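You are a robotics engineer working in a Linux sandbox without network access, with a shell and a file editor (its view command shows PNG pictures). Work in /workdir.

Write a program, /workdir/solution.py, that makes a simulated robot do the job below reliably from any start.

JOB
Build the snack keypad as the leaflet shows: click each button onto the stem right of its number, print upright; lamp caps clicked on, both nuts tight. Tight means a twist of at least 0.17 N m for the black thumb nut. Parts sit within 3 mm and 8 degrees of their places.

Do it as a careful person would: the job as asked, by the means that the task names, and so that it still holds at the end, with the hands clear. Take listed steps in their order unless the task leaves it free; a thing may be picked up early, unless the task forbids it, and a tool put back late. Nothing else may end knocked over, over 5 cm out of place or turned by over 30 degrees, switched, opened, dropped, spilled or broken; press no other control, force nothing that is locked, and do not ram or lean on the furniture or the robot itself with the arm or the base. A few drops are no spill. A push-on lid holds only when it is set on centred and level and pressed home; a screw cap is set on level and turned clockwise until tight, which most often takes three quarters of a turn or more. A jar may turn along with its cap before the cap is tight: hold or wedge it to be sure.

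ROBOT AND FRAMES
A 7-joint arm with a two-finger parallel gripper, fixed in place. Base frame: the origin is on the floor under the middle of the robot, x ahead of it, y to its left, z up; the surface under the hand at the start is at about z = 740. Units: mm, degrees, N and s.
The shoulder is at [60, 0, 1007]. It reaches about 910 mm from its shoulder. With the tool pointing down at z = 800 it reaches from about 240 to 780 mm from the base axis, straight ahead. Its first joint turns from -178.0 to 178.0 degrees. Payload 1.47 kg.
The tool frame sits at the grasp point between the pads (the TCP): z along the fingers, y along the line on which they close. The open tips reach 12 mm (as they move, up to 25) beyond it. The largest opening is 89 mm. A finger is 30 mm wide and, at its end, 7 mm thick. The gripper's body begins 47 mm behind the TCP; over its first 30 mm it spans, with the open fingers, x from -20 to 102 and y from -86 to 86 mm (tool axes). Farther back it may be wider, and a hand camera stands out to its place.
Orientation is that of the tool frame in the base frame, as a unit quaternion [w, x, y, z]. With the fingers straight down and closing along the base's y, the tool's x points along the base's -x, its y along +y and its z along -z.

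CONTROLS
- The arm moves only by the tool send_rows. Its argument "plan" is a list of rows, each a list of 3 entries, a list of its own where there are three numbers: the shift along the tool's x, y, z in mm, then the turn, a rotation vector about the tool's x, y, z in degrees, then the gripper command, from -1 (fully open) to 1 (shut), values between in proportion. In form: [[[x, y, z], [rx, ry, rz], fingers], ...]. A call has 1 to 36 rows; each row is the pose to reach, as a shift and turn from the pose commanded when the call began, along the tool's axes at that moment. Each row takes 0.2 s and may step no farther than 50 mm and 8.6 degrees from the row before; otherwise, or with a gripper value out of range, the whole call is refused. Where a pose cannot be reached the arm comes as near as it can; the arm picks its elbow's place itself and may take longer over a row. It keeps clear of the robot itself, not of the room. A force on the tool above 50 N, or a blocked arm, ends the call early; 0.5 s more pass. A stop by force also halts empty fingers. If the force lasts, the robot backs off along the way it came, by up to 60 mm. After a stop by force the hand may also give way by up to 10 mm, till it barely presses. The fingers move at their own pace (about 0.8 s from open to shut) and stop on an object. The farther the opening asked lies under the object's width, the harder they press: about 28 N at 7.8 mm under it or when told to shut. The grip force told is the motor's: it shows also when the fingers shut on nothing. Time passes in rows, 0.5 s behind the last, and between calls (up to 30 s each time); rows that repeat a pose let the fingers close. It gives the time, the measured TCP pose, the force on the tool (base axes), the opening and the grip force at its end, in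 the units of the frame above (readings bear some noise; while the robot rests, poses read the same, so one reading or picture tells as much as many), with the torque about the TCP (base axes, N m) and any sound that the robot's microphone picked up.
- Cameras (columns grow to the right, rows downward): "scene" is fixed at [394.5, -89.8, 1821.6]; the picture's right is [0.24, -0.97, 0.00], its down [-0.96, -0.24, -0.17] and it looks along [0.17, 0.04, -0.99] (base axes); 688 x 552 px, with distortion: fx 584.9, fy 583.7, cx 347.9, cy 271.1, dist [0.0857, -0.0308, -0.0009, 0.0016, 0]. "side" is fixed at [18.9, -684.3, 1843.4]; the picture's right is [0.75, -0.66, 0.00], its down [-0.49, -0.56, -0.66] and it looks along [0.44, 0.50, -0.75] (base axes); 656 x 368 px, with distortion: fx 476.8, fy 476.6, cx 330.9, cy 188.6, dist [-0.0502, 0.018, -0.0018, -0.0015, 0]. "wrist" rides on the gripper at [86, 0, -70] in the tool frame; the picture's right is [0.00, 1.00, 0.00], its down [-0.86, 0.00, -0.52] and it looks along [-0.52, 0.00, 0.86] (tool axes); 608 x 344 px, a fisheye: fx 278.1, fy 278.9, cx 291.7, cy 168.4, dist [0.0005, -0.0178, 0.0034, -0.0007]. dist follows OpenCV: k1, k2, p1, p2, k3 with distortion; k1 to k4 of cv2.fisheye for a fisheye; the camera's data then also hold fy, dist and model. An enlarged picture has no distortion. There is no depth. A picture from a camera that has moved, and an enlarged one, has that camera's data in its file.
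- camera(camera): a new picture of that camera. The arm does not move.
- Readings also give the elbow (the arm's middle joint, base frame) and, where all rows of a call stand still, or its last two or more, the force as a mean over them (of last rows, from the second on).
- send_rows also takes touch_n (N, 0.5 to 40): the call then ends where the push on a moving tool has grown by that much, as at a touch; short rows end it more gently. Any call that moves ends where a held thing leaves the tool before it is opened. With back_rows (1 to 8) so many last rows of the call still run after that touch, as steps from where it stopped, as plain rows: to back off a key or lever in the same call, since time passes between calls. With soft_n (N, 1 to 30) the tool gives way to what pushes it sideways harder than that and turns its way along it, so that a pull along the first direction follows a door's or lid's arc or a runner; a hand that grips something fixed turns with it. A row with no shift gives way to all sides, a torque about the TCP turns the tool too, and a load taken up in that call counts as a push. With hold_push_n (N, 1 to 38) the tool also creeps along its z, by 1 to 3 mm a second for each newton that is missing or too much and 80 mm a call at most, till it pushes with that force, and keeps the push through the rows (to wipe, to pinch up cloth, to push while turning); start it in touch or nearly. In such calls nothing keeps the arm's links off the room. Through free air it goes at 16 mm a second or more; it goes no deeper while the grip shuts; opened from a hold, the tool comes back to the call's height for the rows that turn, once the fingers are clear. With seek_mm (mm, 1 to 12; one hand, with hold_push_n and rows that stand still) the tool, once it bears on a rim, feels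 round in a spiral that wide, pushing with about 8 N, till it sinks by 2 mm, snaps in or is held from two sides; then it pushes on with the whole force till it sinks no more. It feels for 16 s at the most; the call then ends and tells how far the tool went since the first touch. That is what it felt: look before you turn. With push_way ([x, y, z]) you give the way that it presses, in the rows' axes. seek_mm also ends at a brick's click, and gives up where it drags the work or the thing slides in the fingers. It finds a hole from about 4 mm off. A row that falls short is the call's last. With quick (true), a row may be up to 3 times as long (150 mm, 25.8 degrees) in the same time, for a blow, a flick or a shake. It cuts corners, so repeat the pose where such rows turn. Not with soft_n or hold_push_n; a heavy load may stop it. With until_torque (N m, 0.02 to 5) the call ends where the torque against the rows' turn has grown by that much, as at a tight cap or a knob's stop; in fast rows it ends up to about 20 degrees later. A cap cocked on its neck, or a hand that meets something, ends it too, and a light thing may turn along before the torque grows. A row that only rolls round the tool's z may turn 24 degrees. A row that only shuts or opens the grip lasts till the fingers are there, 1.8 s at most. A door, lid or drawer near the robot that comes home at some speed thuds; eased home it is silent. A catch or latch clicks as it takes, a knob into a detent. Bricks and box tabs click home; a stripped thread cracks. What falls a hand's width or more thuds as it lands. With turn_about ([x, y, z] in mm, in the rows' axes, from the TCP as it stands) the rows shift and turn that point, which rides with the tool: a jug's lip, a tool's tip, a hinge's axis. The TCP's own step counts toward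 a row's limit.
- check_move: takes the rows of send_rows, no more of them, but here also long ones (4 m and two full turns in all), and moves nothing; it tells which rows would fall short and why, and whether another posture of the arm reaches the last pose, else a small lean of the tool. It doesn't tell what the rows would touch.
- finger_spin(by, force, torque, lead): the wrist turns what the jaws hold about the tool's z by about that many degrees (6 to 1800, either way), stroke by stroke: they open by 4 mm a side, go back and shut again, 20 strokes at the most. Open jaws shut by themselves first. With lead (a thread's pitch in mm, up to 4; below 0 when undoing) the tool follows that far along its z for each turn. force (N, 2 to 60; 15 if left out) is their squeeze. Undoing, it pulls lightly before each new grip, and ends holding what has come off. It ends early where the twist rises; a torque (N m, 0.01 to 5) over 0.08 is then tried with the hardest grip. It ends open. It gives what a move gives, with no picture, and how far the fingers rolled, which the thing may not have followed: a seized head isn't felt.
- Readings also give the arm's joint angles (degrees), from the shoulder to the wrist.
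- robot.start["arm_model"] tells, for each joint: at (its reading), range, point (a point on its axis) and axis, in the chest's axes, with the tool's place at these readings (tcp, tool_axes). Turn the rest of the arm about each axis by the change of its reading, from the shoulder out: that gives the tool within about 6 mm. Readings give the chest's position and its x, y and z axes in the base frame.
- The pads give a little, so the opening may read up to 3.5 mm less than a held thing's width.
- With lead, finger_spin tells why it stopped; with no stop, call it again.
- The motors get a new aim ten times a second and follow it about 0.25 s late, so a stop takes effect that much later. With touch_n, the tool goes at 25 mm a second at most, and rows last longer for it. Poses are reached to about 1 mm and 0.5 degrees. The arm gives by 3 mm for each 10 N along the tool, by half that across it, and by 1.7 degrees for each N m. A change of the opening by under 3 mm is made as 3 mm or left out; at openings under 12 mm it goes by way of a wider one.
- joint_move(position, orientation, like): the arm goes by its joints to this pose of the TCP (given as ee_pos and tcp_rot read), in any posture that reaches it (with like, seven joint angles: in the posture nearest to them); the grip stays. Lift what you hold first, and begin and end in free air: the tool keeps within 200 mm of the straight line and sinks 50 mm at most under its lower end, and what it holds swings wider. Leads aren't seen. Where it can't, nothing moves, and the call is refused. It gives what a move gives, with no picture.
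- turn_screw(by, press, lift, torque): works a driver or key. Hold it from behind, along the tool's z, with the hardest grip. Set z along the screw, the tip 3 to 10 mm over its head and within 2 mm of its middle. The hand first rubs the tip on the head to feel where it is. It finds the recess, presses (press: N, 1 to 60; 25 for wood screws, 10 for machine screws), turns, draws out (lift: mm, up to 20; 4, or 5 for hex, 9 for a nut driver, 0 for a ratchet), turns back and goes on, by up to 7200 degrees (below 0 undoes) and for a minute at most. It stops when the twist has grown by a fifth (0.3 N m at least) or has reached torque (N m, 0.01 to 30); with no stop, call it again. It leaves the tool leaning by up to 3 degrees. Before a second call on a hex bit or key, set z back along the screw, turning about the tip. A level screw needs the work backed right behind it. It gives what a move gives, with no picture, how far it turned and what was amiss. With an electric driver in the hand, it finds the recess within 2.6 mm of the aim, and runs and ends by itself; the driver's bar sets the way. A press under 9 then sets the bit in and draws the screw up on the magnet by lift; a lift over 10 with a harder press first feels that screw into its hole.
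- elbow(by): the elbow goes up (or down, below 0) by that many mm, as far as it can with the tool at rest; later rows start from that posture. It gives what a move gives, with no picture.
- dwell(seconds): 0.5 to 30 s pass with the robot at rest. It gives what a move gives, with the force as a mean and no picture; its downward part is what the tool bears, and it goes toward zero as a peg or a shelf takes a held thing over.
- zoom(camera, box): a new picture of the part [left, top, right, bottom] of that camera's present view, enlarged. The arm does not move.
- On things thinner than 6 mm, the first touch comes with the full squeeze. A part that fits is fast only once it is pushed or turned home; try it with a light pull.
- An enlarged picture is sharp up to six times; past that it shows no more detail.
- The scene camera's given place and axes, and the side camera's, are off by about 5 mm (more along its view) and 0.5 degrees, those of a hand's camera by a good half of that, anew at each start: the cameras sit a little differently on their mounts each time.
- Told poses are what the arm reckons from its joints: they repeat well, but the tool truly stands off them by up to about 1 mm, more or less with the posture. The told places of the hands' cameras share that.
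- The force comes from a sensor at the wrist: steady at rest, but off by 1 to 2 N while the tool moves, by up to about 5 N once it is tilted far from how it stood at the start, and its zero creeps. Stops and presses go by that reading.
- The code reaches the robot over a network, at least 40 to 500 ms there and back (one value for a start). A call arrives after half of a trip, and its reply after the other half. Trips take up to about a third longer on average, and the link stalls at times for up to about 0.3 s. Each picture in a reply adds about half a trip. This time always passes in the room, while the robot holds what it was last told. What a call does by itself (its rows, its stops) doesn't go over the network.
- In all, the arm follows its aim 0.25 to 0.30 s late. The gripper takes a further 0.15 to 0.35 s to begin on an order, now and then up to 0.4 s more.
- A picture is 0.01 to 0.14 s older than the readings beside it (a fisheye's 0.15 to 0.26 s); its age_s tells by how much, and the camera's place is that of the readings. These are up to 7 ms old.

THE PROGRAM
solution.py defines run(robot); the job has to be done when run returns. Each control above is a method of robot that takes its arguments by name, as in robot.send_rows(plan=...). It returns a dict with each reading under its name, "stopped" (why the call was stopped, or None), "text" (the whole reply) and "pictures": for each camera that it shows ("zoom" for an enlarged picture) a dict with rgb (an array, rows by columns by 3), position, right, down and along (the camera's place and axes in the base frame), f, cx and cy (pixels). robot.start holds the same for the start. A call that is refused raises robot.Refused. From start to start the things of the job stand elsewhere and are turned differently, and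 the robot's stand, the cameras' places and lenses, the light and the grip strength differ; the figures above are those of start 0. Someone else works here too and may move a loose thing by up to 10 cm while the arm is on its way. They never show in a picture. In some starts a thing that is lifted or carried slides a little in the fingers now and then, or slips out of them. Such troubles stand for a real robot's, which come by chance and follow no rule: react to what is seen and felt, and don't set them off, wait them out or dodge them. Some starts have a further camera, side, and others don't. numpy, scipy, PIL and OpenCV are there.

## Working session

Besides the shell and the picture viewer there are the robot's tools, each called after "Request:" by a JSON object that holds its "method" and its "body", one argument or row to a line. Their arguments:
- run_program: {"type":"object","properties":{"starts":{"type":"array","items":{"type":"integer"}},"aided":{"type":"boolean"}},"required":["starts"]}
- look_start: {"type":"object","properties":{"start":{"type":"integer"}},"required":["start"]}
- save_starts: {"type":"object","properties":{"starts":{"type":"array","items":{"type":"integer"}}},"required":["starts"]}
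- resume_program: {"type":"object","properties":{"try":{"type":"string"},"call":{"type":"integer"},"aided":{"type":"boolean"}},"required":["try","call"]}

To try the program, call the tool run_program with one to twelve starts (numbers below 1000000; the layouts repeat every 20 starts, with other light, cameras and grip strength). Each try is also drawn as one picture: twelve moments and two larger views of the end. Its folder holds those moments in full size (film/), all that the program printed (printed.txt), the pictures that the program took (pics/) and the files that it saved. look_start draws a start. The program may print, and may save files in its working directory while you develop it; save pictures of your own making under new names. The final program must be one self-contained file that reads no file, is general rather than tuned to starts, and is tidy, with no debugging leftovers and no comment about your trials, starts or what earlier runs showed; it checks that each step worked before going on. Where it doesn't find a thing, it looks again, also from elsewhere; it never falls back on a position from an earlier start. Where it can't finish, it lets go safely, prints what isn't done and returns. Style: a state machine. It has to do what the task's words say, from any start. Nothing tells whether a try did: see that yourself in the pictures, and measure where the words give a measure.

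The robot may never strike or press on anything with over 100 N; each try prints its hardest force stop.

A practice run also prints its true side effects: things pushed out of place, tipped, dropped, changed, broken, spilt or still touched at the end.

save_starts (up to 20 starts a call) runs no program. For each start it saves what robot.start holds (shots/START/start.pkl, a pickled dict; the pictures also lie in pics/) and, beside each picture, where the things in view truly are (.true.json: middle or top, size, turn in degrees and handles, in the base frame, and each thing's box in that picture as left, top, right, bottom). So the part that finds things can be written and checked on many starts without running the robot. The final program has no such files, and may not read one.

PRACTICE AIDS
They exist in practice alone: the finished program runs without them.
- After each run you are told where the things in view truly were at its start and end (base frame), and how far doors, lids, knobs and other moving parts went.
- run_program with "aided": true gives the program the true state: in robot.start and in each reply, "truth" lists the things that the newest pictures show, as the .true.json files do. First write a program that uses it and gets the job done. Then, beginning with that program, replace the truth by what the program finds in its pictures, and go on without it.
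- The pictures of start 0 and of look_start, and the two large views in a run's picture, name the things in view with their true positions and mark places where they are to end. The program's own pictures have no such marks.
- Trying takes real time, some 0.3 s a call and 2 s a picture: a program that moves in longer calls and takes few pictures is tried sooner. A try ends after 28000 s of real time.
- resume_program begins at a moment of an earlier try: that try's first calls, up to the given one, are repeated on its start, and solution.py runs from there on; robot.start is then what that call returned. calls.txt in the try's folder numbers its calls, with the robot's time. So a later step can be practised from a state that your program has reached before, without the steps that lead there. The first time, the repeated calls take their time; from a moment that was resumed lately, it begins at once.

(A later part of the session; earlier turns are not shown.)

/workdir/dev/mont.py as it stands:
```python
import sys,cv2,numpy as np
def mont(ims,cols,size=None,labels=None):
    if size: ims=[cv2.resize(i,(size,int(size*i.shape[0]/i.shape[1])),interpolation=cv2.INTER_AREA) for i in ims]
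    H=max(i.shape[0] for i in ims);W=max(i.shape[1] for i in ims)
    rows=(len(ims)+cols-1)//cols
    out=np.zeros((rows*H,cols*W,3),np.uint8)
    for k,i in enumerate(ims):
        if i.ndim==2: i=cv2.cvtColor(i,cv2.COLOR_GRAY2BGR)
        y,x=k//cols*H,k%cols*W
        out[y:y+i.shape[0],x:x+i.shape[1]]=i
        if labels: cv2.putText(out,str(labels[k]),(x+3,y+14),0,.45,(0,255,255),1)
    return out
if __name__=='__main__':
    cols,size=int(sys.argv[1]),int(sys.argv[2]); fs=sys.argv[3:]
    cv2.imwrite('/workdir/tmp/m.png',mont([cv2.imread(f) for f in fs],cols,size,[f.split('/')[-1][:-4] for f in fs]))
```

```bash
cd /workdir; cat src/10_head.py src/20_shapes.py src/25_kit.py; head -c 1500 src/26_prints.py
```

```text
"""Builds the snack keypad: lamp caps and buttons, then the face plate, then both thumb nuts.

Units are mm, degrees and N. The hand's orientation is written as a heading (the way its camera
side faces) and a tilt about the line on which the fingers close (above 0 lifts the camera side).
"""
import base64
import itertools
import zlib
from dataclasses import dataclass, field

import cv2
import numpy as np
from scipy import ndimage
from scipy.optimize import least_squares
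from scipy.spatial.transform import Rotation

EX, EY, UP = np.eye(3)


# ---------------------------------------------------------------- geometry

def unit(v):
    return v / np.maximum(np.linalg.norm(v, axis=-1, keepdims=True), 1e-9)


def wrap(angle):
    return (angle + 180) % 360 - 180


def turn(vector):
    """The rotation matrix of a rotation vector in degrees."""
    return cv2.Rodrigues(np.radians(np.asarray(vector, float)))[0]


def turn_vector(rot):
    return Rotation.from_matrix(rot).as_rotvec(degrees=True)


def bearing(v):
    return float(np.degrees(np.arctan2(v[1], v[0])))


def angle_between(a, b):
    return float(np.degrees(np.arccos(np.clip(unit(a) @ unit(b), -1, 1))))


def level(heading):
    return turn(UP * heading) @ EX


def hand(heading, tilt=0.0):
    return turn(UP * heading) @ np.diag([1.0, -1.0, -1.0]) @ turn(EY * tilt)


@dataclass
class Pose:
    at: np.ndarray
    rot: np.ndarray = field(default_factory=lambda: np.eye(3))

    def place(self, points):
        return np.asarray(points, float) @ self.rot.T + self.at

    def local(self, points):
        return (np.asarray(points, float) - self.at) @ self.rot

    def __matmul__(self, other):
        return Pose(self.place(other.at), self.rot @ other.rot)

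    def inverse(self):
        return Pose(-self.at @ self.rot, self.rot.T)

    def shifted(self, by):
        return Pose(self.at + by, self.rot)

    @property
    def axis(self):
        return self.rot[:, 2]

    @property
    def lean(self):
        return angle_between(self.axis, UP)

    @property
    def yaw(self):
        return bearing(self.rot[:, 0])


# ---------------------------------------------------------------- shapes

class Shape:
    """Points on the edges of a solid, each with its tangent and the normals of its two faces."""

    def __init__(self, *edge_lists):
        rows = [np.broadcast_arrays(*[np.atleast_2d(np.asarray(v, float)) for v in edge])
                for edges in edge_lists for edge in edges]
        self.points, self.tangents, self.face_a, self.face_b, crease = map(np.vstack, zip(*rows))
        self.crease = crease[:, 0] > 0

    def edges_seen(self, pose, eye):
        """The edge points that face the eye, the way out across each, and which are outline."""
        sight = pose.local(eye) - self.points
        a, b = (np.sum(face * sight, axis=1) > 0 for face in (self.face_a, self.face_b))
        seen = (a != b) | (a & self.crease)
        across = unit(np.cross(self.tangents[seen], sight[seen]))
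        outward = np.sum(across * (self.face_a + self.face_b)[seen], axis=1, keepdims=True) >= 0
        return pose.place(self.points[seen]), np.where(outward, across, -across) @ pose.rot.T, (a != b)[seen]


def lathe(profile, centre=(0, 0, 0), count=60):
    """The edges of a solid of revolution from its (radius, height, is a crease) corners."""
    def spokes(offset):
        angles = (np.arange(count) + offset) * 2 * np.pi / count
        return np.column_stack([np.cos(angles), np.sin(angles), np.zeros(count)])

    out, before, after = spokes(0), spokes(-0.5), spokes(0.5)
    corners = np.array(profile, float)[:, :2]
    slopes = unit(np.diff(corners, axis=0))
    edges = []
    for k, ((r, z), (dr, dz)) in enumerate(zip(corners, slopes)):
        if k:
            below = slopes[k - 1]
            edges.append((centre + out * r + UP * z, np.cross(UP, out), out * below[1] - UP * below[0],
                          out * dz - UP * dr, profile[k][2]))
        if dz:
            length = np.linalg.norm(corners[k + 1] - corners[k])
            steps = max(1, round(length))
            for s in (np.arange(steps) + 0.5) * length / steps:
                edges.append((centre + out * (r + s * dr) + UP * (z + s * dz), out * dr + UP * dz,
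                              before * dz - UP * dr, after * dz - UP * dr, False))
    return edges


def block(low, high, spacing=1.0):
    """The edges of a box."""
    edges = []
    for along in range(3):
        i, j = (along + 1) % 3, (along + 2) % 3
        for si, sj in itertools.product((0, 1), repeat=2):
            run = np.arange(low[along] + spacing / 2, high[along], spacing)
            points = np.zeros((len(run), 3))
            points[:, along], points[:, i], points[:, j] = run, (low, high)[si][i], (low, high)[sj][j]
            axes = np.eye(3)
            edges.append((points, axes[along], axes[i] * (2 * si - 1), axes[j] * (2 * sj - 1), False))
    return edges


# ---------------------------------------------------------------- the kit
# Places are in the frame of the circuit board's top face: x toward its top row, y to the left.

NUMBERS = [str(n) for n in range(1, 13)]
SEATS = {"red cap": (55, 66), "green cap": (55, 36), "C": (55, -57),
         **{name: (20 - 36 * (k // 4), 57 - 38 * (k % 4)) for k, name in enumerate(NUMBERS)}}
STUDS = {"left nut": (-8, 101), "right nut": (-8, -101)}
BASE_TOP, STEM_TOP, WALL_TOP, STUD_TOP = 3.0, 10.0, 8.0, 24.0


def stem_edges(x=0.0, y=0.0, count=32):
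    """A stem on its square base."""
    profile = [(0, BASE_TOP, 0), (3.2, BASE_TOP, 0), (3.2, 8.8, 1), (2, STEM_TOP, 1), (0, STEM_TOP, 0)]
    return block((x - 6, y - 6, 0), (x + 6, y + 6, BASE_TOP)) + lathe(profile, (x, y, 0), count)


STEM = Shape(stem_edges())
STUD = Shape(lathe([(0, 0, 0), (7, 0, 0), (7, WALL_TOP, 1), (0, WALL_TOP, 0)], count=32),
             lathe([(0, WALL_TOP, 0), (3, WALL_TOP, 0), (3, 22.4, 0), (2, STUD_TOP, 1), (0, STUD_TOP, 0)], count=32))
BOARD = Shape(*[stem_edges(*seat, count=16) for seat in SEATS.values()])


@dataclass(eq=False)
class Kind:
    """A round part. Its frame lies at its middle, z toward its top and x toward the top of its print."""
    name: str
    radius: float
    half: float      # half its height
    straight: float  # its side is straight up to here
    lifts: tuple     # how far over its foot the fingertips may end when it is fitted
    shape: Shape


DOME = [(0.9 + 6.6 * np.cos(a), 3.75 + 6.25 * np.sin(a), 0) for a in np.radians(range(0, 91, 15))]
BUTTON = Kind("button", 11, 9.5, 8, (8,),
              Shape(lathe([(0, -9.5, 0), (4.8, -9.5, 1), (11, -9.5, 1), (11, 8, 1), (9.45, 9.7, 1), (0, 9.7, 0)])))
CAP = Kind("cap", 7.5, 10, 4, (5.5, 7.5),
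           Shape(lathe([(0, -10, 0), (4.8, -10, 1), (7.5, -10, 1), *DOME, (0, 10, 0)], count=48)))
NUT = Kind("nut", 11.8, 8.6, 8, (4,),
           Shape(lathe([(0, -8.5, 0), (4.4, -8.5, 1), (11.8, -8.5, 1), (11.8, 8.2, 1), (10.4, 9, 0), (0, 9, 0)])))

COLOURS = {"red cap": "red", "green cap": "green", "C": "red", "left nut": "black", "right nut": "black",
           **{name: ("blue", "white", "yellow")[k // 4] for k, name in enumerate(NUMBERS)}}
KINDS = {name: CAP if "cap" in name else NUT if "nut" in name else BUTTON for name in COLOURS}

# The plate's frame is the board's, raised to the plate's top face.
PLATE_HALF, PLATE_THICK = (75, 115), 3.0
HANDLE, HANDLE_HALF, HANDLE_TOP = (55, -8), (9, 26), 17.0
MAT_TOP, TABLE_TOP = -24.0, -32.0


def hole_edges(x, y, radius):
    return lathe([(radius + 1, -PLATE_THICK, 0), (radius, -PLATE_THICK, 0), (radius, 0, 0), (radius + 1, 0, 0)],
                 (x, y, 0), count=round(3 * radius))


PLATE = Shape(block((-PLATE_HALF[0], -PLATE_HALF[1], -PLATE_THICK), (*PLATE_HALF, 0), spacing=3),
              *[hole_edges(*seat, KINDS[name].radius + 1) for name, seat in SEATS.items()],
              *[hole_edges(*stud, 4) for stud in STUDS.values()])


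# The outlines of the prints, as right,up corners in tenths of a mm; a slash starts a new loop.
PRINTS = {
    "1": "-8,47 -29,33 -30,18 -27,18 -11,28 -8,28 -8,-31 -10,-33 -30,-33 -31,-45 -23,-47 32,-47 33,-45 32,-33 "
         "14,-33 12,-31 12,46 9,47",
    "2": "-19,44 -30,34 -33,25 -32,21 -16,20 -10,30 1,32 8,28 10,18 5,9 -29,-24 -34,-34 -34,-46 30,-46 30,-32 "
         "-11,-31 -8,-26 17,-5 25,6 29,19 26,34 20,42 11,46 -7,47",
    "3": "-8,47 -18,44 -25,39 -32,29 -33,22 -31,20 -16,20 -10,29 -4,32 3,31 8,27 10,21 9,14 3,9 -10,8 -12,-4 "
         "-10,-7 2,-8 8,-11 12,-17 11,-25 6,-31 -2,-32 -11,-29 -17,-19 -33,-20 -35,-24 -30,-35 -22,-43 -9,-47 "
         "7,-47 22,-41 31,-29 32,-18 29,-9 23,-3 14,1 26,11 29,19 29,27 25,37 18,43 5,47",
    "4": "5,25 5,-12 -19,-13 -18,-8 / 21,48 4,47 1,46 -37,-14 -37,-24 -35,-27 4,-27 5,-45 7,-47 23,-47 24,-28 "
         "35,-27 37,-24 36,-14 25,-13 24,-11 24,46",
    "5": "-28,45 -31,-4 -17,-5 -8,1 1,2 7,-1 11,-5 13,-18 10,-27 2,-33 -9,-32 -19,-22 -33,-24 -32,-30 -25,-39 "
         "-16,-44 0,-46 13,-43 21,-38 28,-28 30,-18 29,-3 21,9 12,14 -1,15 -14,10 -14,30 -11,34 23,34 24,36 24,45",
    "6": "27,-27 27,-44 43,-44 43,-27 / -22,1 -15,0 -11,-2 -7,-7 -5,-14 -8,-27 -12,-31 -17,-33 -27,-30 -31,-26 "
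         "-33,-18 -31,-5 / -22,46 -35,41 -45,30 -50,15 -51,-7 -48,-25 -42,-36 -31,-44 -17,-46 -4,-43 5,-36 10,-27 "
         "11,-15 8,1 3,7 -4,11 -20,12 -34,5 -33,19 -26,31 -15,33 -6,24 8,27 5,36 -1,42 -9,45",
    "7": "29,45 -32,45 -32,34 -
```

```bash
cd /workdir; cat src/30_view.py src/35_parts.py
```

```text
# ---------------------------------------------------------------- pictures

def ramp(value, low, high):
    return np.clip((value - low) / (high - low), 0, 1)


def tones_of(rgb):
    """Log brightness, red against blue, and green against both."""
    r, g, b = np.moveaxis(np.log(rgb.astype(np.float32) + 5), -1, 0)
    return np.dstack([(r + 2 * g + b) / 4, r - b, g - (r + b) / 2])


def colour_share(tones, colour):
    """How much each pixel looks like a colour of the kit, from 0 to 1, in balanced tones."""
    light, warm, green = np.moveaxis(tones, -1, 0)
    plain = ramp(abs(green), 0.25, 0.12)
    if colour == "red":
        return ramp(green, -0.08, -0.3) * ramp(warm, 0.1, 0.4)
    if colour == "green":
        return ramp(green, 0.13, 0.35) * ramp(warm, 0.9, 0.6)
    if colour == "yellow":
        return ramp(green, 0.15, 0.35) * ramp(warm, 0.6, 1.0)
    if colour == "blue":
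        return ramp(warm, -0.45, -0.75)
    grey = ramp(warm, -0.22, -0.08) * ramp(warm, 0.52, 0.36)
    if colour == "white":
        return plain * grey * ramp(light, -0.4, -0.15)
    return plain * ramp(light - 0.35 * grey, -0.55, -0.85) * ramp(warm, -0.75, -0.55)


class View:
    """An enlarged picture, which is that of a pinhole camera."""

    def __init__(self, picture, cast=(0, 0)):
        self.camera = Pose(np.array(picture["position"], float),
                           np.column_stack([picture["right"], picture["down"], picture["along"]]))
        self.focal, self.middle = picture["f"], np.array([picture["cx"], picture["cy"]])
        self.rgb = picture["rgb"]
        self.tones = tones_of(cv2.GaussianBlur(self.rgb.astype(np.float32), (0, 0), 0.8))
        self.exposure = float(np.percentile(self.tones[::4, ::4, 0], 60))
        self.tones -= np.float32([self.exposure, *cast])

    def project(self, points):
        local = self.camera.local(points)
        return local[..., :2] / np.maximum(local[..., 2:], 1) * self.focal + self.middle

    def shows(self, points, margin=0):
        pixels = self.project(points)
        return np.all((pixels >= margin) & (pixels <= np.array(self.rgb.shape[1::-1]) - 1 - margin), axis=-1)

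    def sample(self, points, image=None):
        """The tones (or another image of this view) at a two-dimensional array of points."""
        pixels = self.project(points).astype(np.float32)
        return cv2.remap(self.tones if image is None else image, pixels[..., 0], pixels[..., 1],
                         cv2.INTER_LINEAR, borderMode=cv2.BORDER_REPLICATE)

    def pixel_size(self, point):
        return self.camera.local(point)[2] / self.focal

    def at_height(self, points, z):
        """Where the lines of sight through points pass a height."""
        sight = points - self.camera.at
        return self.camera.at + sight * (z - self.camera.at[2]) / sight[..., 2:]


def sheet(pose, half_x, half_y, step):
    """A grid of points in the x-y plane of a pose; rows run along its x, columns along its y."""
    x, y = np.meshgrid(*[np.arange(-round(h / step), round(h / step) + 1) * step for h in (half_x, half_y)],
                       indexing="ij")
    return pose.place(np.dstack([x, y, np.zeros_like(x)]))


def contrast(view, points, step, outline, colour):
    """The change of tone over a step to both sides of each point; a colour's end counts most."""
    inner, outer = view.sample(points - step), view.sample(points + step)
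    change = np.linalg.norm((outer - inner) * np.float32([1, 1, 1.5]), axis=-1)
    if colour is None:
        return change
    ends = np.maximum(colour_share(inner, colour) - colour_share(outer, colour), 0)
    return np.minimum(change, 0.3) + 0.6 * ends * outline


def slide_shape(view, shape, guess, reach, colour=None, ways=(EX, EY), step=1.0):
    """Tries a shape on a grid of shifts and gives the pose whose edges fit best, and how well."""
    points, across, outline = shape.edges_seen(guess, view.camera.at)
    keep = slice(None, None, 1 + len(points) // 400)
    grid = np.arange(-reach, reach + step / 2, step)
    shifts = np.array(list(itertools.product(grid, grid))) @ np.array(ways)
    tried = points[keep] + shifts[:, None]
    marks = np.minimum(contrast(view, tried, across[keep] * step, outline[keep], colour), 0.8)
    marks = np.mean(marks * view.shows(tried), axis=1)
    return guess.shifted(shifts[marks.argmax()]), float(marks.max())


def find_edges(view, points, across, outline, reach, colour):
    """How far across each point the picture's edge lies, and how clear it is from 0 to 1."""
    offsets = np.linspace(-2.5, 2.5, 21) * reach
    step = across[:, None] * max(reach / 4, 1.2 * view.pixel_size(points.mean(axis=0)))
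    strength = contrast(view, points[:, None] + across[:, None] * offsets[:, None], step,
                        outline[:, None], colour if reach > 0.3 else None)
    weight = strength ** 3 * np.exp(-0.5 * (offsets / reach) ** 2) + 1e-9
    peak = weight.max(axis=1) ** (1 / 3)
    return weight @ offsets / weight.sum(axis=1), peak ** 2 / (peak ** 2 + 0.12 ** 2)


def fit_shape(views, shape, guess, spread, colour=None, reaches=(1.5, 1, 0.6, 0.4, 0.25, 0.2), hidden=None):
    """Moves a shape until its edges lie on those of the pictures; gives the pose and a score to 1.

    spread is how far the guess may be off: three shifts and three turns in the base's axes.
    """
    pose, moved = guess, np.zeros(6)
    prior = np.diag(1 / np.square(np.r_[spread[:3], np.radians(spread[3:])]))
    score = 0.0
    for reach in np.repeat(reaches, 2):
        normal, pull, marks = prior.copy(), -prior @ moved, []
        for view in views:
            points, across, outline = shape.edges_seen(pose, view.camera.at)
            free = view.shows(points, 2) & (True if hidden is None else ~hidden(view, points))
            if free.sum() < 8:
                continue
            points, across, outline = points[free], across[free], outline[free]
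            offset, clear = find_edges(view, points, across, outline, reach, colour)
            blur = max(reach, view.pixel_size(pose.at))
            weight = clear / (1 + (offset / blur) ** 2) / (3 * blur) ** 2
            slopes = np.hstack([across, np.cross(points - pose.at, across)])
            normal += slopes.T @ (slopes * weight[:, None])
            pull += slopes.T @ (weight * offset)
            marks.append(np.mean(clear * np.exp(-(offset / blur) ** 2)))
        step = np.linalg.solve(normal, pull)
        moved += step
        pose = Pose(pose.at + step[:3], turn(np.degrees(step[3:])) @ pose.rot)
        score = float(np.mean(marks)) if marks else 0.0
    return pose, score


# ---------------------------------------------------------------- finding and reading parts

def print_pattern(name, angle, step, size):
    """A print turned by an angle, laid out like a sheet(), with no mean and unit length."""
    loops = []
    for loop in PRINTS[name].split("/"):
        right, up = np.array([corner.split(",") for corner in loop.split()], float).T / 10
        x, y, _ = turn(UP * angle) @ np.array([up, -right, 0 * up])
        loops.append(np.round((np.column_stack([y, x]) / step + size // 2) * 16).astype(np.int32))
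    pattern = cv2.fillPoly(np.zeros((size, size), np.uint8), loops, 255, cv2.LINE_AA, 4).astype(np.float32)
    disc = np.hypot(*(np.indices(pattern.shape) - size // 2)) <= size // 2
    pattern = (pattern - pattern[disc].mean()) * disc
    return pattern / np.linalg.norm(pattern)


def read_print(view, pose, colour):
    """A button's name and its pose turned to match the print, or None where no print is made out."""
    step, size = 0.12, 127
    face = view.sample(sheet(pose @ Pose(UP * 9.7), 8.8, 8.8, step), view.rgb.astype(np.float32).mean(axis=2))
    disc = np.hypot(*(np.indices(face.shape) - len(face) // 2)) <= len(face) // 2
    face = (face - np.median(face[disc])) * disc * (1 if colour in ("red", "blue") else -1)
    face = (face / (np.linalg.norm(face[disc] - face[disc].mean()) + 1e-6)).astype(np.float32)

    def rate(name, angle):
        return cv2.matchTemplate(face, print_pattern(name, angle, step, size), cv2.TM_CCORR).max(), name, angle

    names = [name for name in PRINTS if COLOURS[name] == colour]
    rough = sorted((rate(name, angle) for name in names for angle in range(0, 360, 8)), reverse=True)
    score, name, angle = max(rate(name, angle + d) for _, name, angle in rough[:4] for d in np.arange(-4, 4.1, 0.5))
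    return (name, pose @ Pose(np.zeros(3), turn(UP * angle))) if score > 0.72 else None


def toward(axis, rot=np.eye(3)):
    """An orientation turned the shortest way until its z lies along an axis."""
    hinge = np.cross(rot[:, 2], axis)
    hinge = unit(hinge) if np.linalg.norm(hinge) > 1e-6 else rot[:, 0]
    return turn(hinge * angle_between(rot[:, 2], axis)) @ rot


def agreement(views, kind, pose, colour):
    """How well a part at a pose explains the pictures: its colour ends at its outline, its creases show."""
    marks = []
    for view in views:
        points, across, outline = kind.shape.edges_seen(pose, view.camera.at)
        edge = contrast(view, points[:, None], across[:, None] * 0.6, True, colour)[:, 0]
        offset, clear = find_edges(view, points, across, outline, 0.25, None)
        sharp = clear * np.exp(-(offset / 0.3) ** 2)
        marks.append(np.mean((0.7 * np.minimum(edge, 0.8) + 0.4 * sharp)[outline])
                     + 0.3 * np.sum(sharp[~outline] - 0.3) / outline.sum())
    return float(np.mean(marks))


def rough_poses(view, kinds, colour, near):
    """The likeliest ways in which a part rests near a point, judged from one view from above."""
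    axes = [UP] + [level(a) for a in range(0, 360, 15)] + [level(a) * 0.45 + UP for a in range(0, 360, 45)]
    tried = [(*slide_shape(view, kind.shape, Pose(near, toward(axis)), 6, colour), kind)
             for kind in kinds for axis in axes]
    return [(kind, pose) for pose, _, kind in sorted(tried, key=lambda t: -t[1])[:5]]


def locate(views, guesses, colour):
    """The kind and pose that fit the views best, and their agreement. The first view is from above."""
    found = []
    for kind, guess in guesses:
        for flip in (0, 180):
            pose = guess @ Pose(np.zeros(3), turn(EX * flip))
            pose, _ = fit_shape(views[:1], kind.shape, pose, (2, 2, 0.5, 5, 5, 8), colour, (1, 0.6, 0.4))
            if len(views) > 1:
                ways = unit(pose.at - views[0].camera.at) * 1.5, unit(np.cross(pose.at - views[1].camera.at, UP)) / 5
                pose, _ = slide_shape(views[1], kind.shape, pose, 8, colour, ways)
            pose, _ = fit_shape(views, kind.shape, pose, (2, 2, 3, 8, 8, 8), colour)
            found.append((agreement(views, kind, pose, colour), kind, pose))
    score, kind, pose = max(found, key=lambda f: f[0])
    return kind, pose, score


class Map:
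    """Pictures laid flat on one height, a mm to a cell; rows run along x and columns along y."""

    def __init__(self, views, middle, half_x, half_y):
        self.views, self.points = views, sheet(Pose(np.array(middle, float)), half_x, half_y, 1.0)
        self.tones = np.zeros(self.points.shape, np.float32)
        self.covered = np.zeros(self.points.shape[:2], bool)
        for view in views:
            shown = view.shows(self.points, 2)
            self.tones[shown] = view.sample(self.points)[shown] + [view.exposure - views[0].exposure, 0, 0]
            self.covered |= shown

    def mask(self, colour):
        return (colour_share(self.tones, colour) > 0.5) & self.covered

    def patches(self, mask, close=5, thin=7):
        """The cells of each solid patch of a mask, largest first."""
        mask = mask.astype(np.uint8)
        for operation, size in ((cv2.MORPH_CLOSE, close), (cv2.MORPH_OPEN, thin)):
            mask = cv2.morphologyEx(mask, operation, cv2.getStructuringElement(cv2.MORPH_ELLIPSE, (size, size)))
        cells = ndimage.value_indices(ndimage.label(mask)[0], ignore_value=0)
        return sorted(cells.values(), key=lambda c: -len(c[0]))

    def rectangle(self, cells, z):
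        """The pose and half sizes of the rectangle round a patch that lies at height z; y is its long way."""
        points = self.views[0].at_height(self.points[cells], z)
        (x, y), sides, angle = cv2.minAreaRect(points[:, :2].astype(np.float32))
        yaw = (angle + (90 if sides[0] > sides[1] else 0) + 90) % 180 - 90
        return Pose(np.array([x, y, z]), turn(UP * yaw)), np.sort(sides) / 2

    def mat_cells(self):
        _, warm, green = np.moveaxis(self.tones, -1, 0)
        patches = self.patches((warm > -0.6) & (warm < -0.05) & (abs(green) < 0.15) & self.covered, 3, 15)
        return patches[0] if patches else None

    def best_view(self, point):
        return min(self.views, key=lambda v: np.linalg.norm(v.project(point) - np.array(v.rgb.shape[1::-1]) / 2))

    def panel(self, colour, shape, z, allowed=True):
        """The pose of the board or the plate, found by its colour, size and edges; or None."""
        for cells in self.patches(self.mask(colour) & allowed, 9, 9)[:4]:
            pose, half = self.rectangle(cells, z)
            if np.all(abs(half - PLATE_HALF) < 22):
                view = self.best_view(pose.at)
                turned = [pose @ Pose(np.zeros(3), turn(UP * a)) for a in (0, 180)]
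                pose, _ = max((slide_shape(view, shape, p, 16) for p in turned), key=lambda t: t[1])
                return fit_shape(self.views, shape, pose, (3, 3, 0.01, 0.01, 0.01, 3), reaches=(2, 1, 0.6))[0]
        return None

    def clutter(self, allowed):
        """The cells of each large thing that is neither table nor mat."""
        odd = np.any([self.mask(colour) for colour in set(COLOURS.values())], axis=0)
        return [cells for cells in self.patches(odd & allowed, 9, 31) if len(cells[0]) > 2500]

    def spots(self, allowed):
        """The colour, place and clearness of each patch of a part's size, clearest first."""
        disc = cv2.getStructuringElement(cv2.MORPH_ELLIPSE, (19, 19)).astype(np.float32)
        peaks = []
        for colour in sorted(set(COLOURS.values())):
            share = (colour_share(self.tones, colour) * (self.covered & allowed)).astype(np.float32)
            inside = cv2.GaussianBlur(cv2.filter2D(share, -1, disc / disc.sum()), (0, 0), 2)
            smooth = np.pad(cv2.blur(share, (7, 7)), 24)
            for cell in np.argwhere((inside > 0.25) & (inside == cv2.dilate(inside, disc))):
                ring = np.array([smooth[tuple(cell + 24 + np.int32(level(a)[:2] * 23))] for a in range(0, 360, 20)])
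                clear = inside[tuple(cell)] - ring.mean() - 0.7 * np.minimum(ring[:9], ring[9:]).max()
                peaks.append((clear * (0.7 if colour in ("white", "black") else 1), colour, self.points[tuple(cell)]))
        spots = []
        for clear, colour, point in sorted(peaks, key=lambda p: -p[0]):
            if clear > 0.25 and all(np.linalg.norm(point - other) > 19 for _, other, _ in spots):
                spots.append((colour, point, float(clear)))
        return spots
```

```bash
cd /workdir; cat src/40_calib.py src/60_arm.py; cat dev/lib.py; cat dev/t7.py
```

```text
# ---------------------------------------------------------------- finding the board

def calibrate(views, board):
    """Finds the board and the error of the wrist camera's mount from views of the bare board."""
    marks = np.array([(x, y, BASE_TOP) for x, y in SEATS.values()])
    sightings = []
    for view in views:
        seen, _ = slide_shape(view, BOARD, board, 17)
        seen, score = fit_shape([view], BOARD, seen, (3, 3, 5, 1, 1, 2))
        sightings.append((view.camera, view.camera.local(seen.place(marks))))

    def unpack(x):
        return Pose(x[:3], turn(x[3:6])), Pose(board.at + x[6:9], turn(UP * x[9]) @ board.rot)

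    def misses(x):
        fix, pose = unpack(x)
        gaps = [np.cross(unit(seen), (camera @ fix).local(pose.place(marks))) for camera, seen in sightings]
        return np.r_[np.ravel(gaps), x[:3] / 10, x[3:6]]

    result = least_squares(misses, np.zeros(10), loss="soft_l1", f_scale=0.5)
    return *unpack(result.x), float(np.sqrt(np.mean(result.fun[:-6] ** 2) * 3))


# ---------------------------------------------------------------- the arm

class Setback(Exception):
    """A step did not work; the text says what was seen or felt."""


def pose_of(reading):
    w, x, y, z = reading["tcp_rot"]
    return Pose(np.array(reading["ee_pos"], float), Rotation.from_quat([x, y, z, w]).as_matrix())


class Kinematics:
    """The arm's joints, to choose postures with the elbow up and the wrist untwisted."""

    def __init__(self, start):
        model = start["arm_model"]
        chest = Pose(np.array(start["chest position"]), np.array(start["chest axes"]).T)
        self.zero = np.array(model["at"])
        self.axes = unit(np.array(model["axis"]) @ chest.rot.T)
        self.points = chest.place(model["point"])
        self.tool = chest @ Pose(np.array(model["tcp"]), np.array(model["tool_axes"]).T)
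        self.low, self.high = (np.array(model["range"]) + [10, -10]).T
        self.low[3] = 45
        self.shoulder = self.points[1]

    def forward(self, joints):
        """The tool's pose, and its shift and turn for each degree of each joint."""
        link, axes, points = Pose(np.zeros(3)), [], []
        for axis, point, angle in zip(self.axes, self.points, joints - self.zero):
            axes.append(link.rot @ axis)
            points.append(link.place(point))
            rot = turn(axis * angle)
            link = link @ Pose(point - rot @ point, rot)
        tool = link @ self.tool
        return tool, np.hstack([np.radians(np.cross(axes, tool.at - points)), axes]).T

    def azimuth(self, point):
        return bearing(point - self.shoulder)

    def posture(self, goal):
        """Joint angles that reach a pose well inside their limits, or None."""
        wrist = goal.at - goal.axis * 250
        azimuth = self.azimuth(wrist)
        outward = np.degrees(np.arcsin(goal.axis @ level(azimuth)))
        roll = wrap(azimuth - bearing(np.cross(UP, goal.rot[:, 1])))
        joints = np.array([azimuth, 30, 0, 95, 0, 55 - outward, np.clip(roll, -160, 160)])
        scale = np.array([1, 1, 1, 5, 5, 5])
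        for _ in range(30):
            tool, slopes = self.forward(joints)
            miss = np.r_[goal.at - tool.at, turn_vector(goal.rot @ tool.rot.T)] * scale
            slopes = slopes * scale[:, None]
            bounded = np.clip(joints, self.low + 1, self.high - 1)
            wanted = np.where([0, 0, 1, 0, 1, 0, 0], 0, bounded)
            urge = np.where(bounded != joints, 1, [0, 0, 3e-4, 0, 3e-4, 0, 0])
            step = np.linalg.solve(slopes.T @ slopes + np.diag(urge + 1e-4),
                                   slopes.T @ miss + urge * (wanted - joints))
            joints = joints + step / max(1, abs(step).max() / 25)
            if abs(step).max() < 0.2:
                break
        inside = np.all((joints > self.low) & (joints < self.high)) and abs(joints[[2, 4]]).max() < 70
        return joints if inside and np.linalg.norm(miss) < 1.5 else None


class Arm:
    """Moves the hand and takes pictures. Poses are in the frame that the wrist camera tells."""

    CAMERA_AT = np.array([86.0, 0.0, -70.3])
    WIDEST = 88.8

    def __init__(self, robot):
        self.robot, self.reading = robot, robot.start
        self.joints = Kinematics(robot.start)
        self.opening = self.WIDEST
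        self.offset = np.zeros(3)
        self.mount_error = Pose(np.zeros(3))
        self.cast = (0.0, 0.0)
        self.lens = self.full_picture("wrist")
        self.mount = Pose(self.CAMERA_AT, pose_of(robot.start).rot.T @ View(self.lens).camera.rot)

    @property
    def pose(self):
        return pose_of(self.reading).shifted(self.offset)

    @property
    def width(self):
        return self.reading["grip_width"]

    @property
    def angles(self):
        return np.array(self.reading["joint angles"])

    def full_picture(self, camera):
        return self.robot.start["pictures"].get(camera) or self.robot.camera(camera=camera)["pictures"][camera]

    def send(self, poses, **options):
        """Runs rows to the given poses; gives why they were stopped, or None."""
        start, fingers = self.pose, float(np.clip(1 - 2 * self.opening / self.WIDEST, -1, 1))
        plan = [[start.local(p.at).tolist(), turn_vector(start.rot.T @ p.rot).tolist(), fingers] for p in poses]
        self.reading = self.robot.send_rows(plan=plan, **options)
        return self.reading["stopped"]

    def line(self, goal, step=30.0, rest=1, **options):
        """Moves straight to a pose."""
        start = self.pose
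        shift, spin = goal.at - start.at, turn_vector(goal.rot @ start.rot.T)
        count = 1 + int(max(min(np.linalg.norm(shift) / step, 30), np.linalg.norm(spin) / 7))
        path = [Pose(start.at + shift * s, turn(spin * s) @ start.rot) for s in np.arange(1, count + 1) / count]
        return self.send(path + path[-1:] * rest, **options)

    def stay(self, rows, **options):
        return self.send([self.pose] * rows, **options)

    def grip(self, opening):
        self.opening = opening
        self.stay(3)

    def swing(self, goal, joints):
        """Moves by the joints to a pose, in a given posture."""
        x, y, z, w = Rotation.from_matrix(goal.rot).as_quat()
        self.reading = self.robot.joint_move(position=(goal.at - self.offset).tolist(),
                                             orientation=[w, x, y, z], like=joints.tolist())
        return self.reading["stopped"]

    def look(self, point, half):
        """An enlarged wrist picture that shows so many mm to each side of a point."""
        local = (self.pose @ self.mount @ self.mount_error).local(point)
        off_axis = np.arctan2(np.hypot(*local[:2]), local[2])
        pixel = unit(local[:2]) * off_axis * self.lens["f"] + [self.lens["cx"], self.lens["cy"]]
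        radius = np.arctan(half / np.linalg.norm(local)) * self.lens["f"]
        size = np.array(self.lens["rgb"].shape[1::-1])
        radius = min(radius, size.min() / 2)
        pixel = np.clip(pixel, radius, size - radius)
        reply = self.robot.zoom(camera="wrist", box=np.r_[pixel - radius, pixel + radius].tolist())
        view = View(reply["pictures"]["zoom"], self.cast)
        self.offset = view.camera.at - pose_of(self.reading).place(self.CAMERA_AT)
        view.camera = view.camera @ self.mount_error
        return view

    def overview(self, camera="scene"):
        """The four quarters of a fixed camera's picture, enlarged."""
        height, width = self.full_picture(camera)["rgb"].shape[:2]
        boxes = [[x * width, y * height, (x + 0.53) * width, (y + 0.53) * height]
                 for x in (0, 0.47) for y in (0, 0.47)]
        return [View(self.robot.zoom(camera=camera, box=box)["pictures"]["zoom"], self.cast) for box in boxes]
import sys,glob,pickle,json,time
sys.path.insert(0,'/workdir/dev')
from mont import mont
import numpy as np
np.set_printoptions(precision=2,suppress=True,linewidth=170)
exec(compile(''.join(open(f).read() for f in sorted(glob.glob('/workdir/src/*.py'))),'SRC','exec'))
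def save(im): cv2.imwrite('/workdir/tmp/m.png',im)
def log12(s): return pickle.load(open(f'/workdir/runs/012_start{s}/log.pkl','rb'))
def draw(view,items,centre=None,half=None,size=300):
    "items: list of (shape,pose); crop about centre"
    im=view.rgb[...,::-1]; 
    if centre is None: c=np.array(im.shape[1::-1])/2; h=max(im.shape)/2
    else: c=view.project(centre); h=half/view.pixel_size(centre)
    k=size/2/h; M=np.array([[k,0,size/2-k*c[0]],[0,k,size/2-k*c[1]]])
    im=cv2.warpAffine(np.ascontiguousarray(im),M,(size,size)); im=(255*(im/255.)**.75).astype(np.uint8)
    for shape,pose in items:
        P,a,o=shape.edges_seen(pose,view.camera.at)
        for uv,oo in zip(view.project(P)*k+M[:,2],o):
            if abs(uv).max()<5000: cv2.circle(im,(int(uv[0]*16),int(uv[1]*16)),10,(255,0,255) if oo else (0,255,0),-1,cv2.LINE_AA,4)
    return im
def sharp(views,shape,pose):
    s=[]
    for v in views:
        P,a,o=shape.edges_seen(pose,v.camera.at)
        c=contrast(v,P[:,None],a[:,None]*1.5*v.pixel_size(pose.at),o[:,None],None)[:,0]
        s.append(np.mean((c/(c+.15))[v.shows(P)]))
    return np.mean(s)
def tune(cases,make,x0,spread,steps=(.3,.15,.07),colour=None):
    "cases: list of [views,pose]"
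    x=np.array(x0,float)
    for st in steps:
        for rep in range(2):
            sh=make(x)
            for c in cases: c[1]=fit_shape(c[0],sh,c[1],spread,None,(.4,.25,.15))[0]
            for k in range(len(x)):
                tr=[x+np.eye(len(x))[k]*st*d for d in (-3,-2,-1,0,1,2,3)]
                sc=[np.mean([sharp(c[0],s,c[1]) for c in cases]) for s in map(make,tr)]
                x=tr[int(np.argmax(sc))]
        print(x,round(max(sc),3))
    return x
import sys; sys.path.insert(0,'dev')
from lib import *
from off import und
ims=[]
BG=dict(red=(0,0,255),green=(0,255,0),yellow=(0,255,255),blue=(255,0,0),white=(255,255,255),black=(0,0,0))
def do(views,T,tag):
    t=time.time(); m=Map(views,(600,0,758),400,750)
    cells=m.mat_cells(); med=np.median(m.tones[cells],0); shift=med-[0,-.3,.02]; m.tones-=shift.astype(np.float32)
    mat,half=m.rectangle(cells,748)
    L=mat.local(m.points); ok=(L[...,0]<half[0]+12)&(abs(L[...,1])<half[1]+200)
    b=m.panel('green',BOARD,772,ok); p=m.panel('white',PLATE,765,ok)
    for q in (b,p):
        if q is not None: ok&=np.any(abs(q.local(views[0].at_height(m.points,q.at[2]))[...,:2])>np.array(PLATE_HALF)+8,axis=-1)
    large=m.clutter(ok); cl=np.zeros(ok.shape,np.uint8)
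    for c in large: cl[c]=1
    spots=m.spots(ok&(cv2.dilate(cl,np.ones((25,25)))==0))
    pl=np.array([t for t in T if 'plate' in t['name']][0]['centre'])
    print(tag,shift,'mat',half,round(mat.yaw,1),'b',b and (b.at-pl+[45,285,0],round(b.yaw,1)),'p',p and (p.at-pl,round(p.yaw,1)),len(spots),len(large),round(time.time()-t,1))
    im=np.full(m.tones.shape,110,np.uint8)
    for c in BG: im[m.mask(c)&ok]=BG[c]
    im[~ok]//=2
    for c in large: im[c]=im[c]//2+np.uint8([60,0,60])
    im=im[::-1,::-1].copy()
    for c,P,k in spots: o=(int(750-P[1]),int(1000-P[0])); cv2.circle(im,o,22,BG[c],2); cv2.putText(im,str(int(k*100)),(o[0]-12,o[1]-24),0,.6,(255,255,0),2)
    ims.append(im[100:])
for s in (1,25,31,52,19):
    L=log12(s); do([View(l['pic']) for l in L[1:7]],L[0]['truth'],s)
L=log12(52); do([View(und(L[0]['pic']))],L[0]['truth'],'full')
save(mont(ims,2,950))
```

```bash
cd /workdir; sed -i 's/cv2.dilate(inside, disc))/cv2.dilate(inside, np.uint8(disc)))/' src/35_parts.py; python3 dev/t7.py; cat dev/e10.py; cat dev/mont.py; sed -n 1,60p dev/off.py
```

```text
1 [-0.02  0.07 -0.02] mat [160.87 442.42] -0.6 b (array([ 3.37, -6.84,  0.  ]), -0.6) p (array([ 7.28, -5.39, -7.  ]), -0.6) 22 5 1.8
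25 [-0.03  0.04 -0.01] mat [160.34 439.23] -0.1 b (array([10.88, -1.99,  0.  ]), -0.1) p (array([12.38, -1.13, -7.  ]), -0.0) 26 2 1.8
31 [-0.02 -0.06  0.01] mat [159.28 437.31] 0.5 b (array([-6.89, -1.76, -0.  ]), 0.5) p (array([-9.31, -3.4 , -7.  ]), 0.4) 21 4 1.8
52 [-0.04  0.05 -0.  ] mat [158.93 437.14] -0.4 b (array([-1.41, -3.79, -0.  ]), -0.4) p (array([ 1.05, -4.98, -7.  ]), -0.4) 23 3 1.8
19 [-0.02  0.03 -0.  ] mat [159.93 439.21] -0.3 b (array([-6.72,  4.49, -0.  ]), -0.3) p (array([-4.4 ,  4.55, -7.  ]), -0.3) 18 4 1.7
full [ 0.01  0.05 -0.  ] mat [158.33 435.68] -0.4 b (array([-0.76, -3.  , -0.  ]), -0.4) p (array([ 1.57, -4.16, -7.  ]), -0.4) 46 3 1.2


import pickle
def run(robot):
    arm=Arm(robot); LOG=[]
    T=robot.start['truth']; T=T if isinstance(T,list) else T['things']
    pl=[t for t in T if 'plate' in t['name']][0]['centre']; B=np.array([pl[0]-45,pl[1]-285,772.])
    def go(p):
        q=arm.joints.posture(p)
        if q is None: print('no ik'); return False
        t=arm.reading['time']; s=arm.swing(p,q)
        print('swing',s,np.round(arm.pose.at-p.at,1),np.round(turn_vector(arm.pose.rot@p.rot.T),1),np.round(arm.angles-q),round(arm.reading['time']-t,1)); return True
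    def look(pt,half,tag):
        z=robot.zoom; got=[]
        class R:
            def __getattr__(s,k): return getattr(robot,k)
            def zoom(s,**k): got.append(z(**k)); return got[-1]
        arm.robot=R(); v=arm.look(pt,half); arm.robot=robot
        LOG.append(dict(tag=tag,pic=got[0]['pictures']['zoom'],last={k:v for k,v in arm.reading.items() if k!='pictures'}))
        if len(LOG)==1: print(got[0].keys())
        return v
    def vp(t,h,tilt,d):
        R=hand(h,tilt); return Pose(t-R@unit(np.array([-.36,0,.93]))*d-R@Arm.CAMERA_AT,R)
    for i,(h,tilt,d,o) in enumerate(((0,20,210,(0,0)),(90,0,210,(0,0)),(-90,0,210,(0,0)),(0,0,210,(0,70)),(0,0,210,(0,-70)),(0,45,210,(0,0)),(150,0,230,(0,0)),(-150,0,230,(0,0)),(60,30,210,(0,0)),(-60,30,210,(0,0)))):
        if go(vp(B+[*o,0],h,tilt,d),):
            v=look(B,105,'board')
            if i<3:
                a=arm.pose.at; arm.stay(3); v2=look(B,105,'again'); print('settle',np.round(v2.camera.at-v.camera.at,2),np.round(arm.pose.at-a,2))
    arm.grip(60)
    for name,xy in (('stem',(20,19)),('led',(55,51)),('stud',(-8,101))):
        for h,tilt in ((0,-5),(-90,0),(0,25)):
            P=B+[*xy,8]; g=Pose(P+[0,0,45]-hand(h,tilt)@[0,0,25],hand(h,tilt))
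            if go(g.shifted(UP*60)):
                arm.line(g,rest=2); print(' line',np.round(arm.pose.at-g.at,1),np.round(arm.angles)); look(P,26,name); arm.line(g.shifted(UP*60))
    pickle.dump(LOG,open('log.pkl','wb'))
import sys,cv2,numpy as np
def mont(ims,cols,size=None,labels=None):
    if size: ims=[cv2.resize(i,(size,int(size*i.shape[0]/i.shape[1])),interpolation=cv2.INTER_AREA) for i in ims]
    H=max(i.shape[0] for i in ims);W=max(i.shape[1] for i in ims)
    rows=(len(ims)+cols-1)//cols
    out=np.zeros((rows*H,cols*W,3),np.uint8)
    for k,i in enumerate(ims):
        if i.ndim==2: i=cv2.cvtColor(i,cv2.COLOR_GRAY2BGR)
        y,x=k//cols*H,k%cols*W
        out[y:y+i.shape[0],x:x+i.shape[1]]=i
        if labels: cv2.putText(out,str(labels[k]),(x+3,y+14),0,.45,(0,255,255),1)
    return out
if __name__=='__main__':
    cols,size=int(sys.argv[1]),int(sys.argv[2]); fs=sys.argv[3:]
    cv2.imwrite('/workdir/tmp/m.png',mont([cv2.imread(f) for f in fs],cols,size,[f.split('/')[-1][:-4] for f in fs]))
import numpy as np, cv2, pickle, sys
sys.path.insert(0,'/workdir/dev')
from mont import mont
np.set_printoptions(precision=2,suppress=True,linewidth=160)
def proj(pic,P):
    v=np.asarray(P,float)-pic['position']
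    z=v@pic['along']
    return np.stack([v@pic['right']/z*pic['f']+pic['cx'],v@pic['down']/z*pic['f']+pic['cy']],-1)
def ray(pic,uv):
    uv=np.asarray(uv,float)
    return pic['along']+((uv[...,0]-pic['cx'])/pic['f'])[...,None]*pic['right']+((uv[...,1]-pic['cy'])/pic['f'])[...,None]*pic['down']
def hit(pic,uv,z):
    d=ray(pic,uv); return pic['position']+d*((z-pic['position'][2])/d[...,2])[...,None]
def ortho(pic,o,ex,ey,xr,yr,s,grid=10):
    xs=np.arange(xr[0],xr[1],1/s); ys=np.arange(yr[0],yr[1],1/s)
    P=o+xs[None,:,None]*ex+ys[:,None,None]*ey
    uv=proj(pic,P).astype(np.float32)
    im=cv2.remap(pic['rgb'],uv[...,0],uv[...,1],cv2.INTER_LINEAR)[...,::-1].copy()
    if grid:
        ov=im.copy()
        for x in range(int(np.ceil(xr[0]/grid))*grid,int(xr[1]),grid):
            u=int(round((x-xr[0])*s)); cv2.line(ov,(u,0),(u,im.shape[0]),(255,255,0),1)
            if (x//grid)%2==0: cv2.putText(im,str(x),(u+1,10),0,.35,(0,255,255)); cv2.putText(ov,str(x),(u+1,10),0,.35,(0,255,255))
        for y in range(int(np.ceil(yr[0]/grid))*grid,int(yr[1]),grid):
            v=int(round((y-yr[0])*s)); cv2.line(ov,(0,v),(im.shape[1],v),(255,255,0),1)
            if (y//grid)%2==0: cv2.putText(im,str(y),(1,v-1),0,.35,(0,255,255)); cv2.putText(ov,str(y),(1,v-1),0,.35,(0,255,255))
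        im=cv2.addWeighted(im,.75,ov,.25,0)
    return im
def load(run):
    import glob
    d=glob.glob(f'/workdir/runs/{run:03d}_*')[0]
    return pickle.load(open(d+'/log.pkl','rb'))
def save(im): cv2.imwrite('/workdir/tmp/m.png',im)
from scipy.spatial.transform import Rotation as Rot
MOUNT=np.array([[0,1,0],[-.856,0,-.517],[-.517,0,.856]]); MOUNT/=np.linalg.norm(MOUNT,axis=1)[:,None]
HE7=np.array([-4.96,-1.01,1.,0.19,0.1,0.23])
def fixp(pic,he):
    pic=dict(pic); C=np.array([pic['right'],pic['down'],pic['along']]); R=C.T@MOUNT
    dR=R@Rot.from_rotvec(he[3:],degrees=True).as_matrix()@R.T
    pic['position']=pic['position']+R@he[:3]
    for k in ('right','down','along'): pic[k]=dR@pic[k]
    return pic
def tri(ps,uvs):
    A=np.zeros((3,3)); b=np.zeros(3)
    for p,uv in zip(ps,uvs):
        d=ray(p,np.array(uv,float)); d/=np.linalg.norm(d); M=np.eye(3)-np.outer(d,d); A+=M; b+=M@p['position']
    return np.linalg.solve(A,b)
G=lambda im:(255*(im[...,::-1]/255.)**.7).astype(np.uint8)
def und(p):
    p=dict(p); K=np.array([[p['f'],0,p['cx']],[0,p['fy'],p['cy']],[0,0,1]]); K2=K.copy(); K2[1,1]=p['f']
    p['rgb']=cv2.undistort(p['rgb'],K,np.array(p['dist']),None,K2); return p
```

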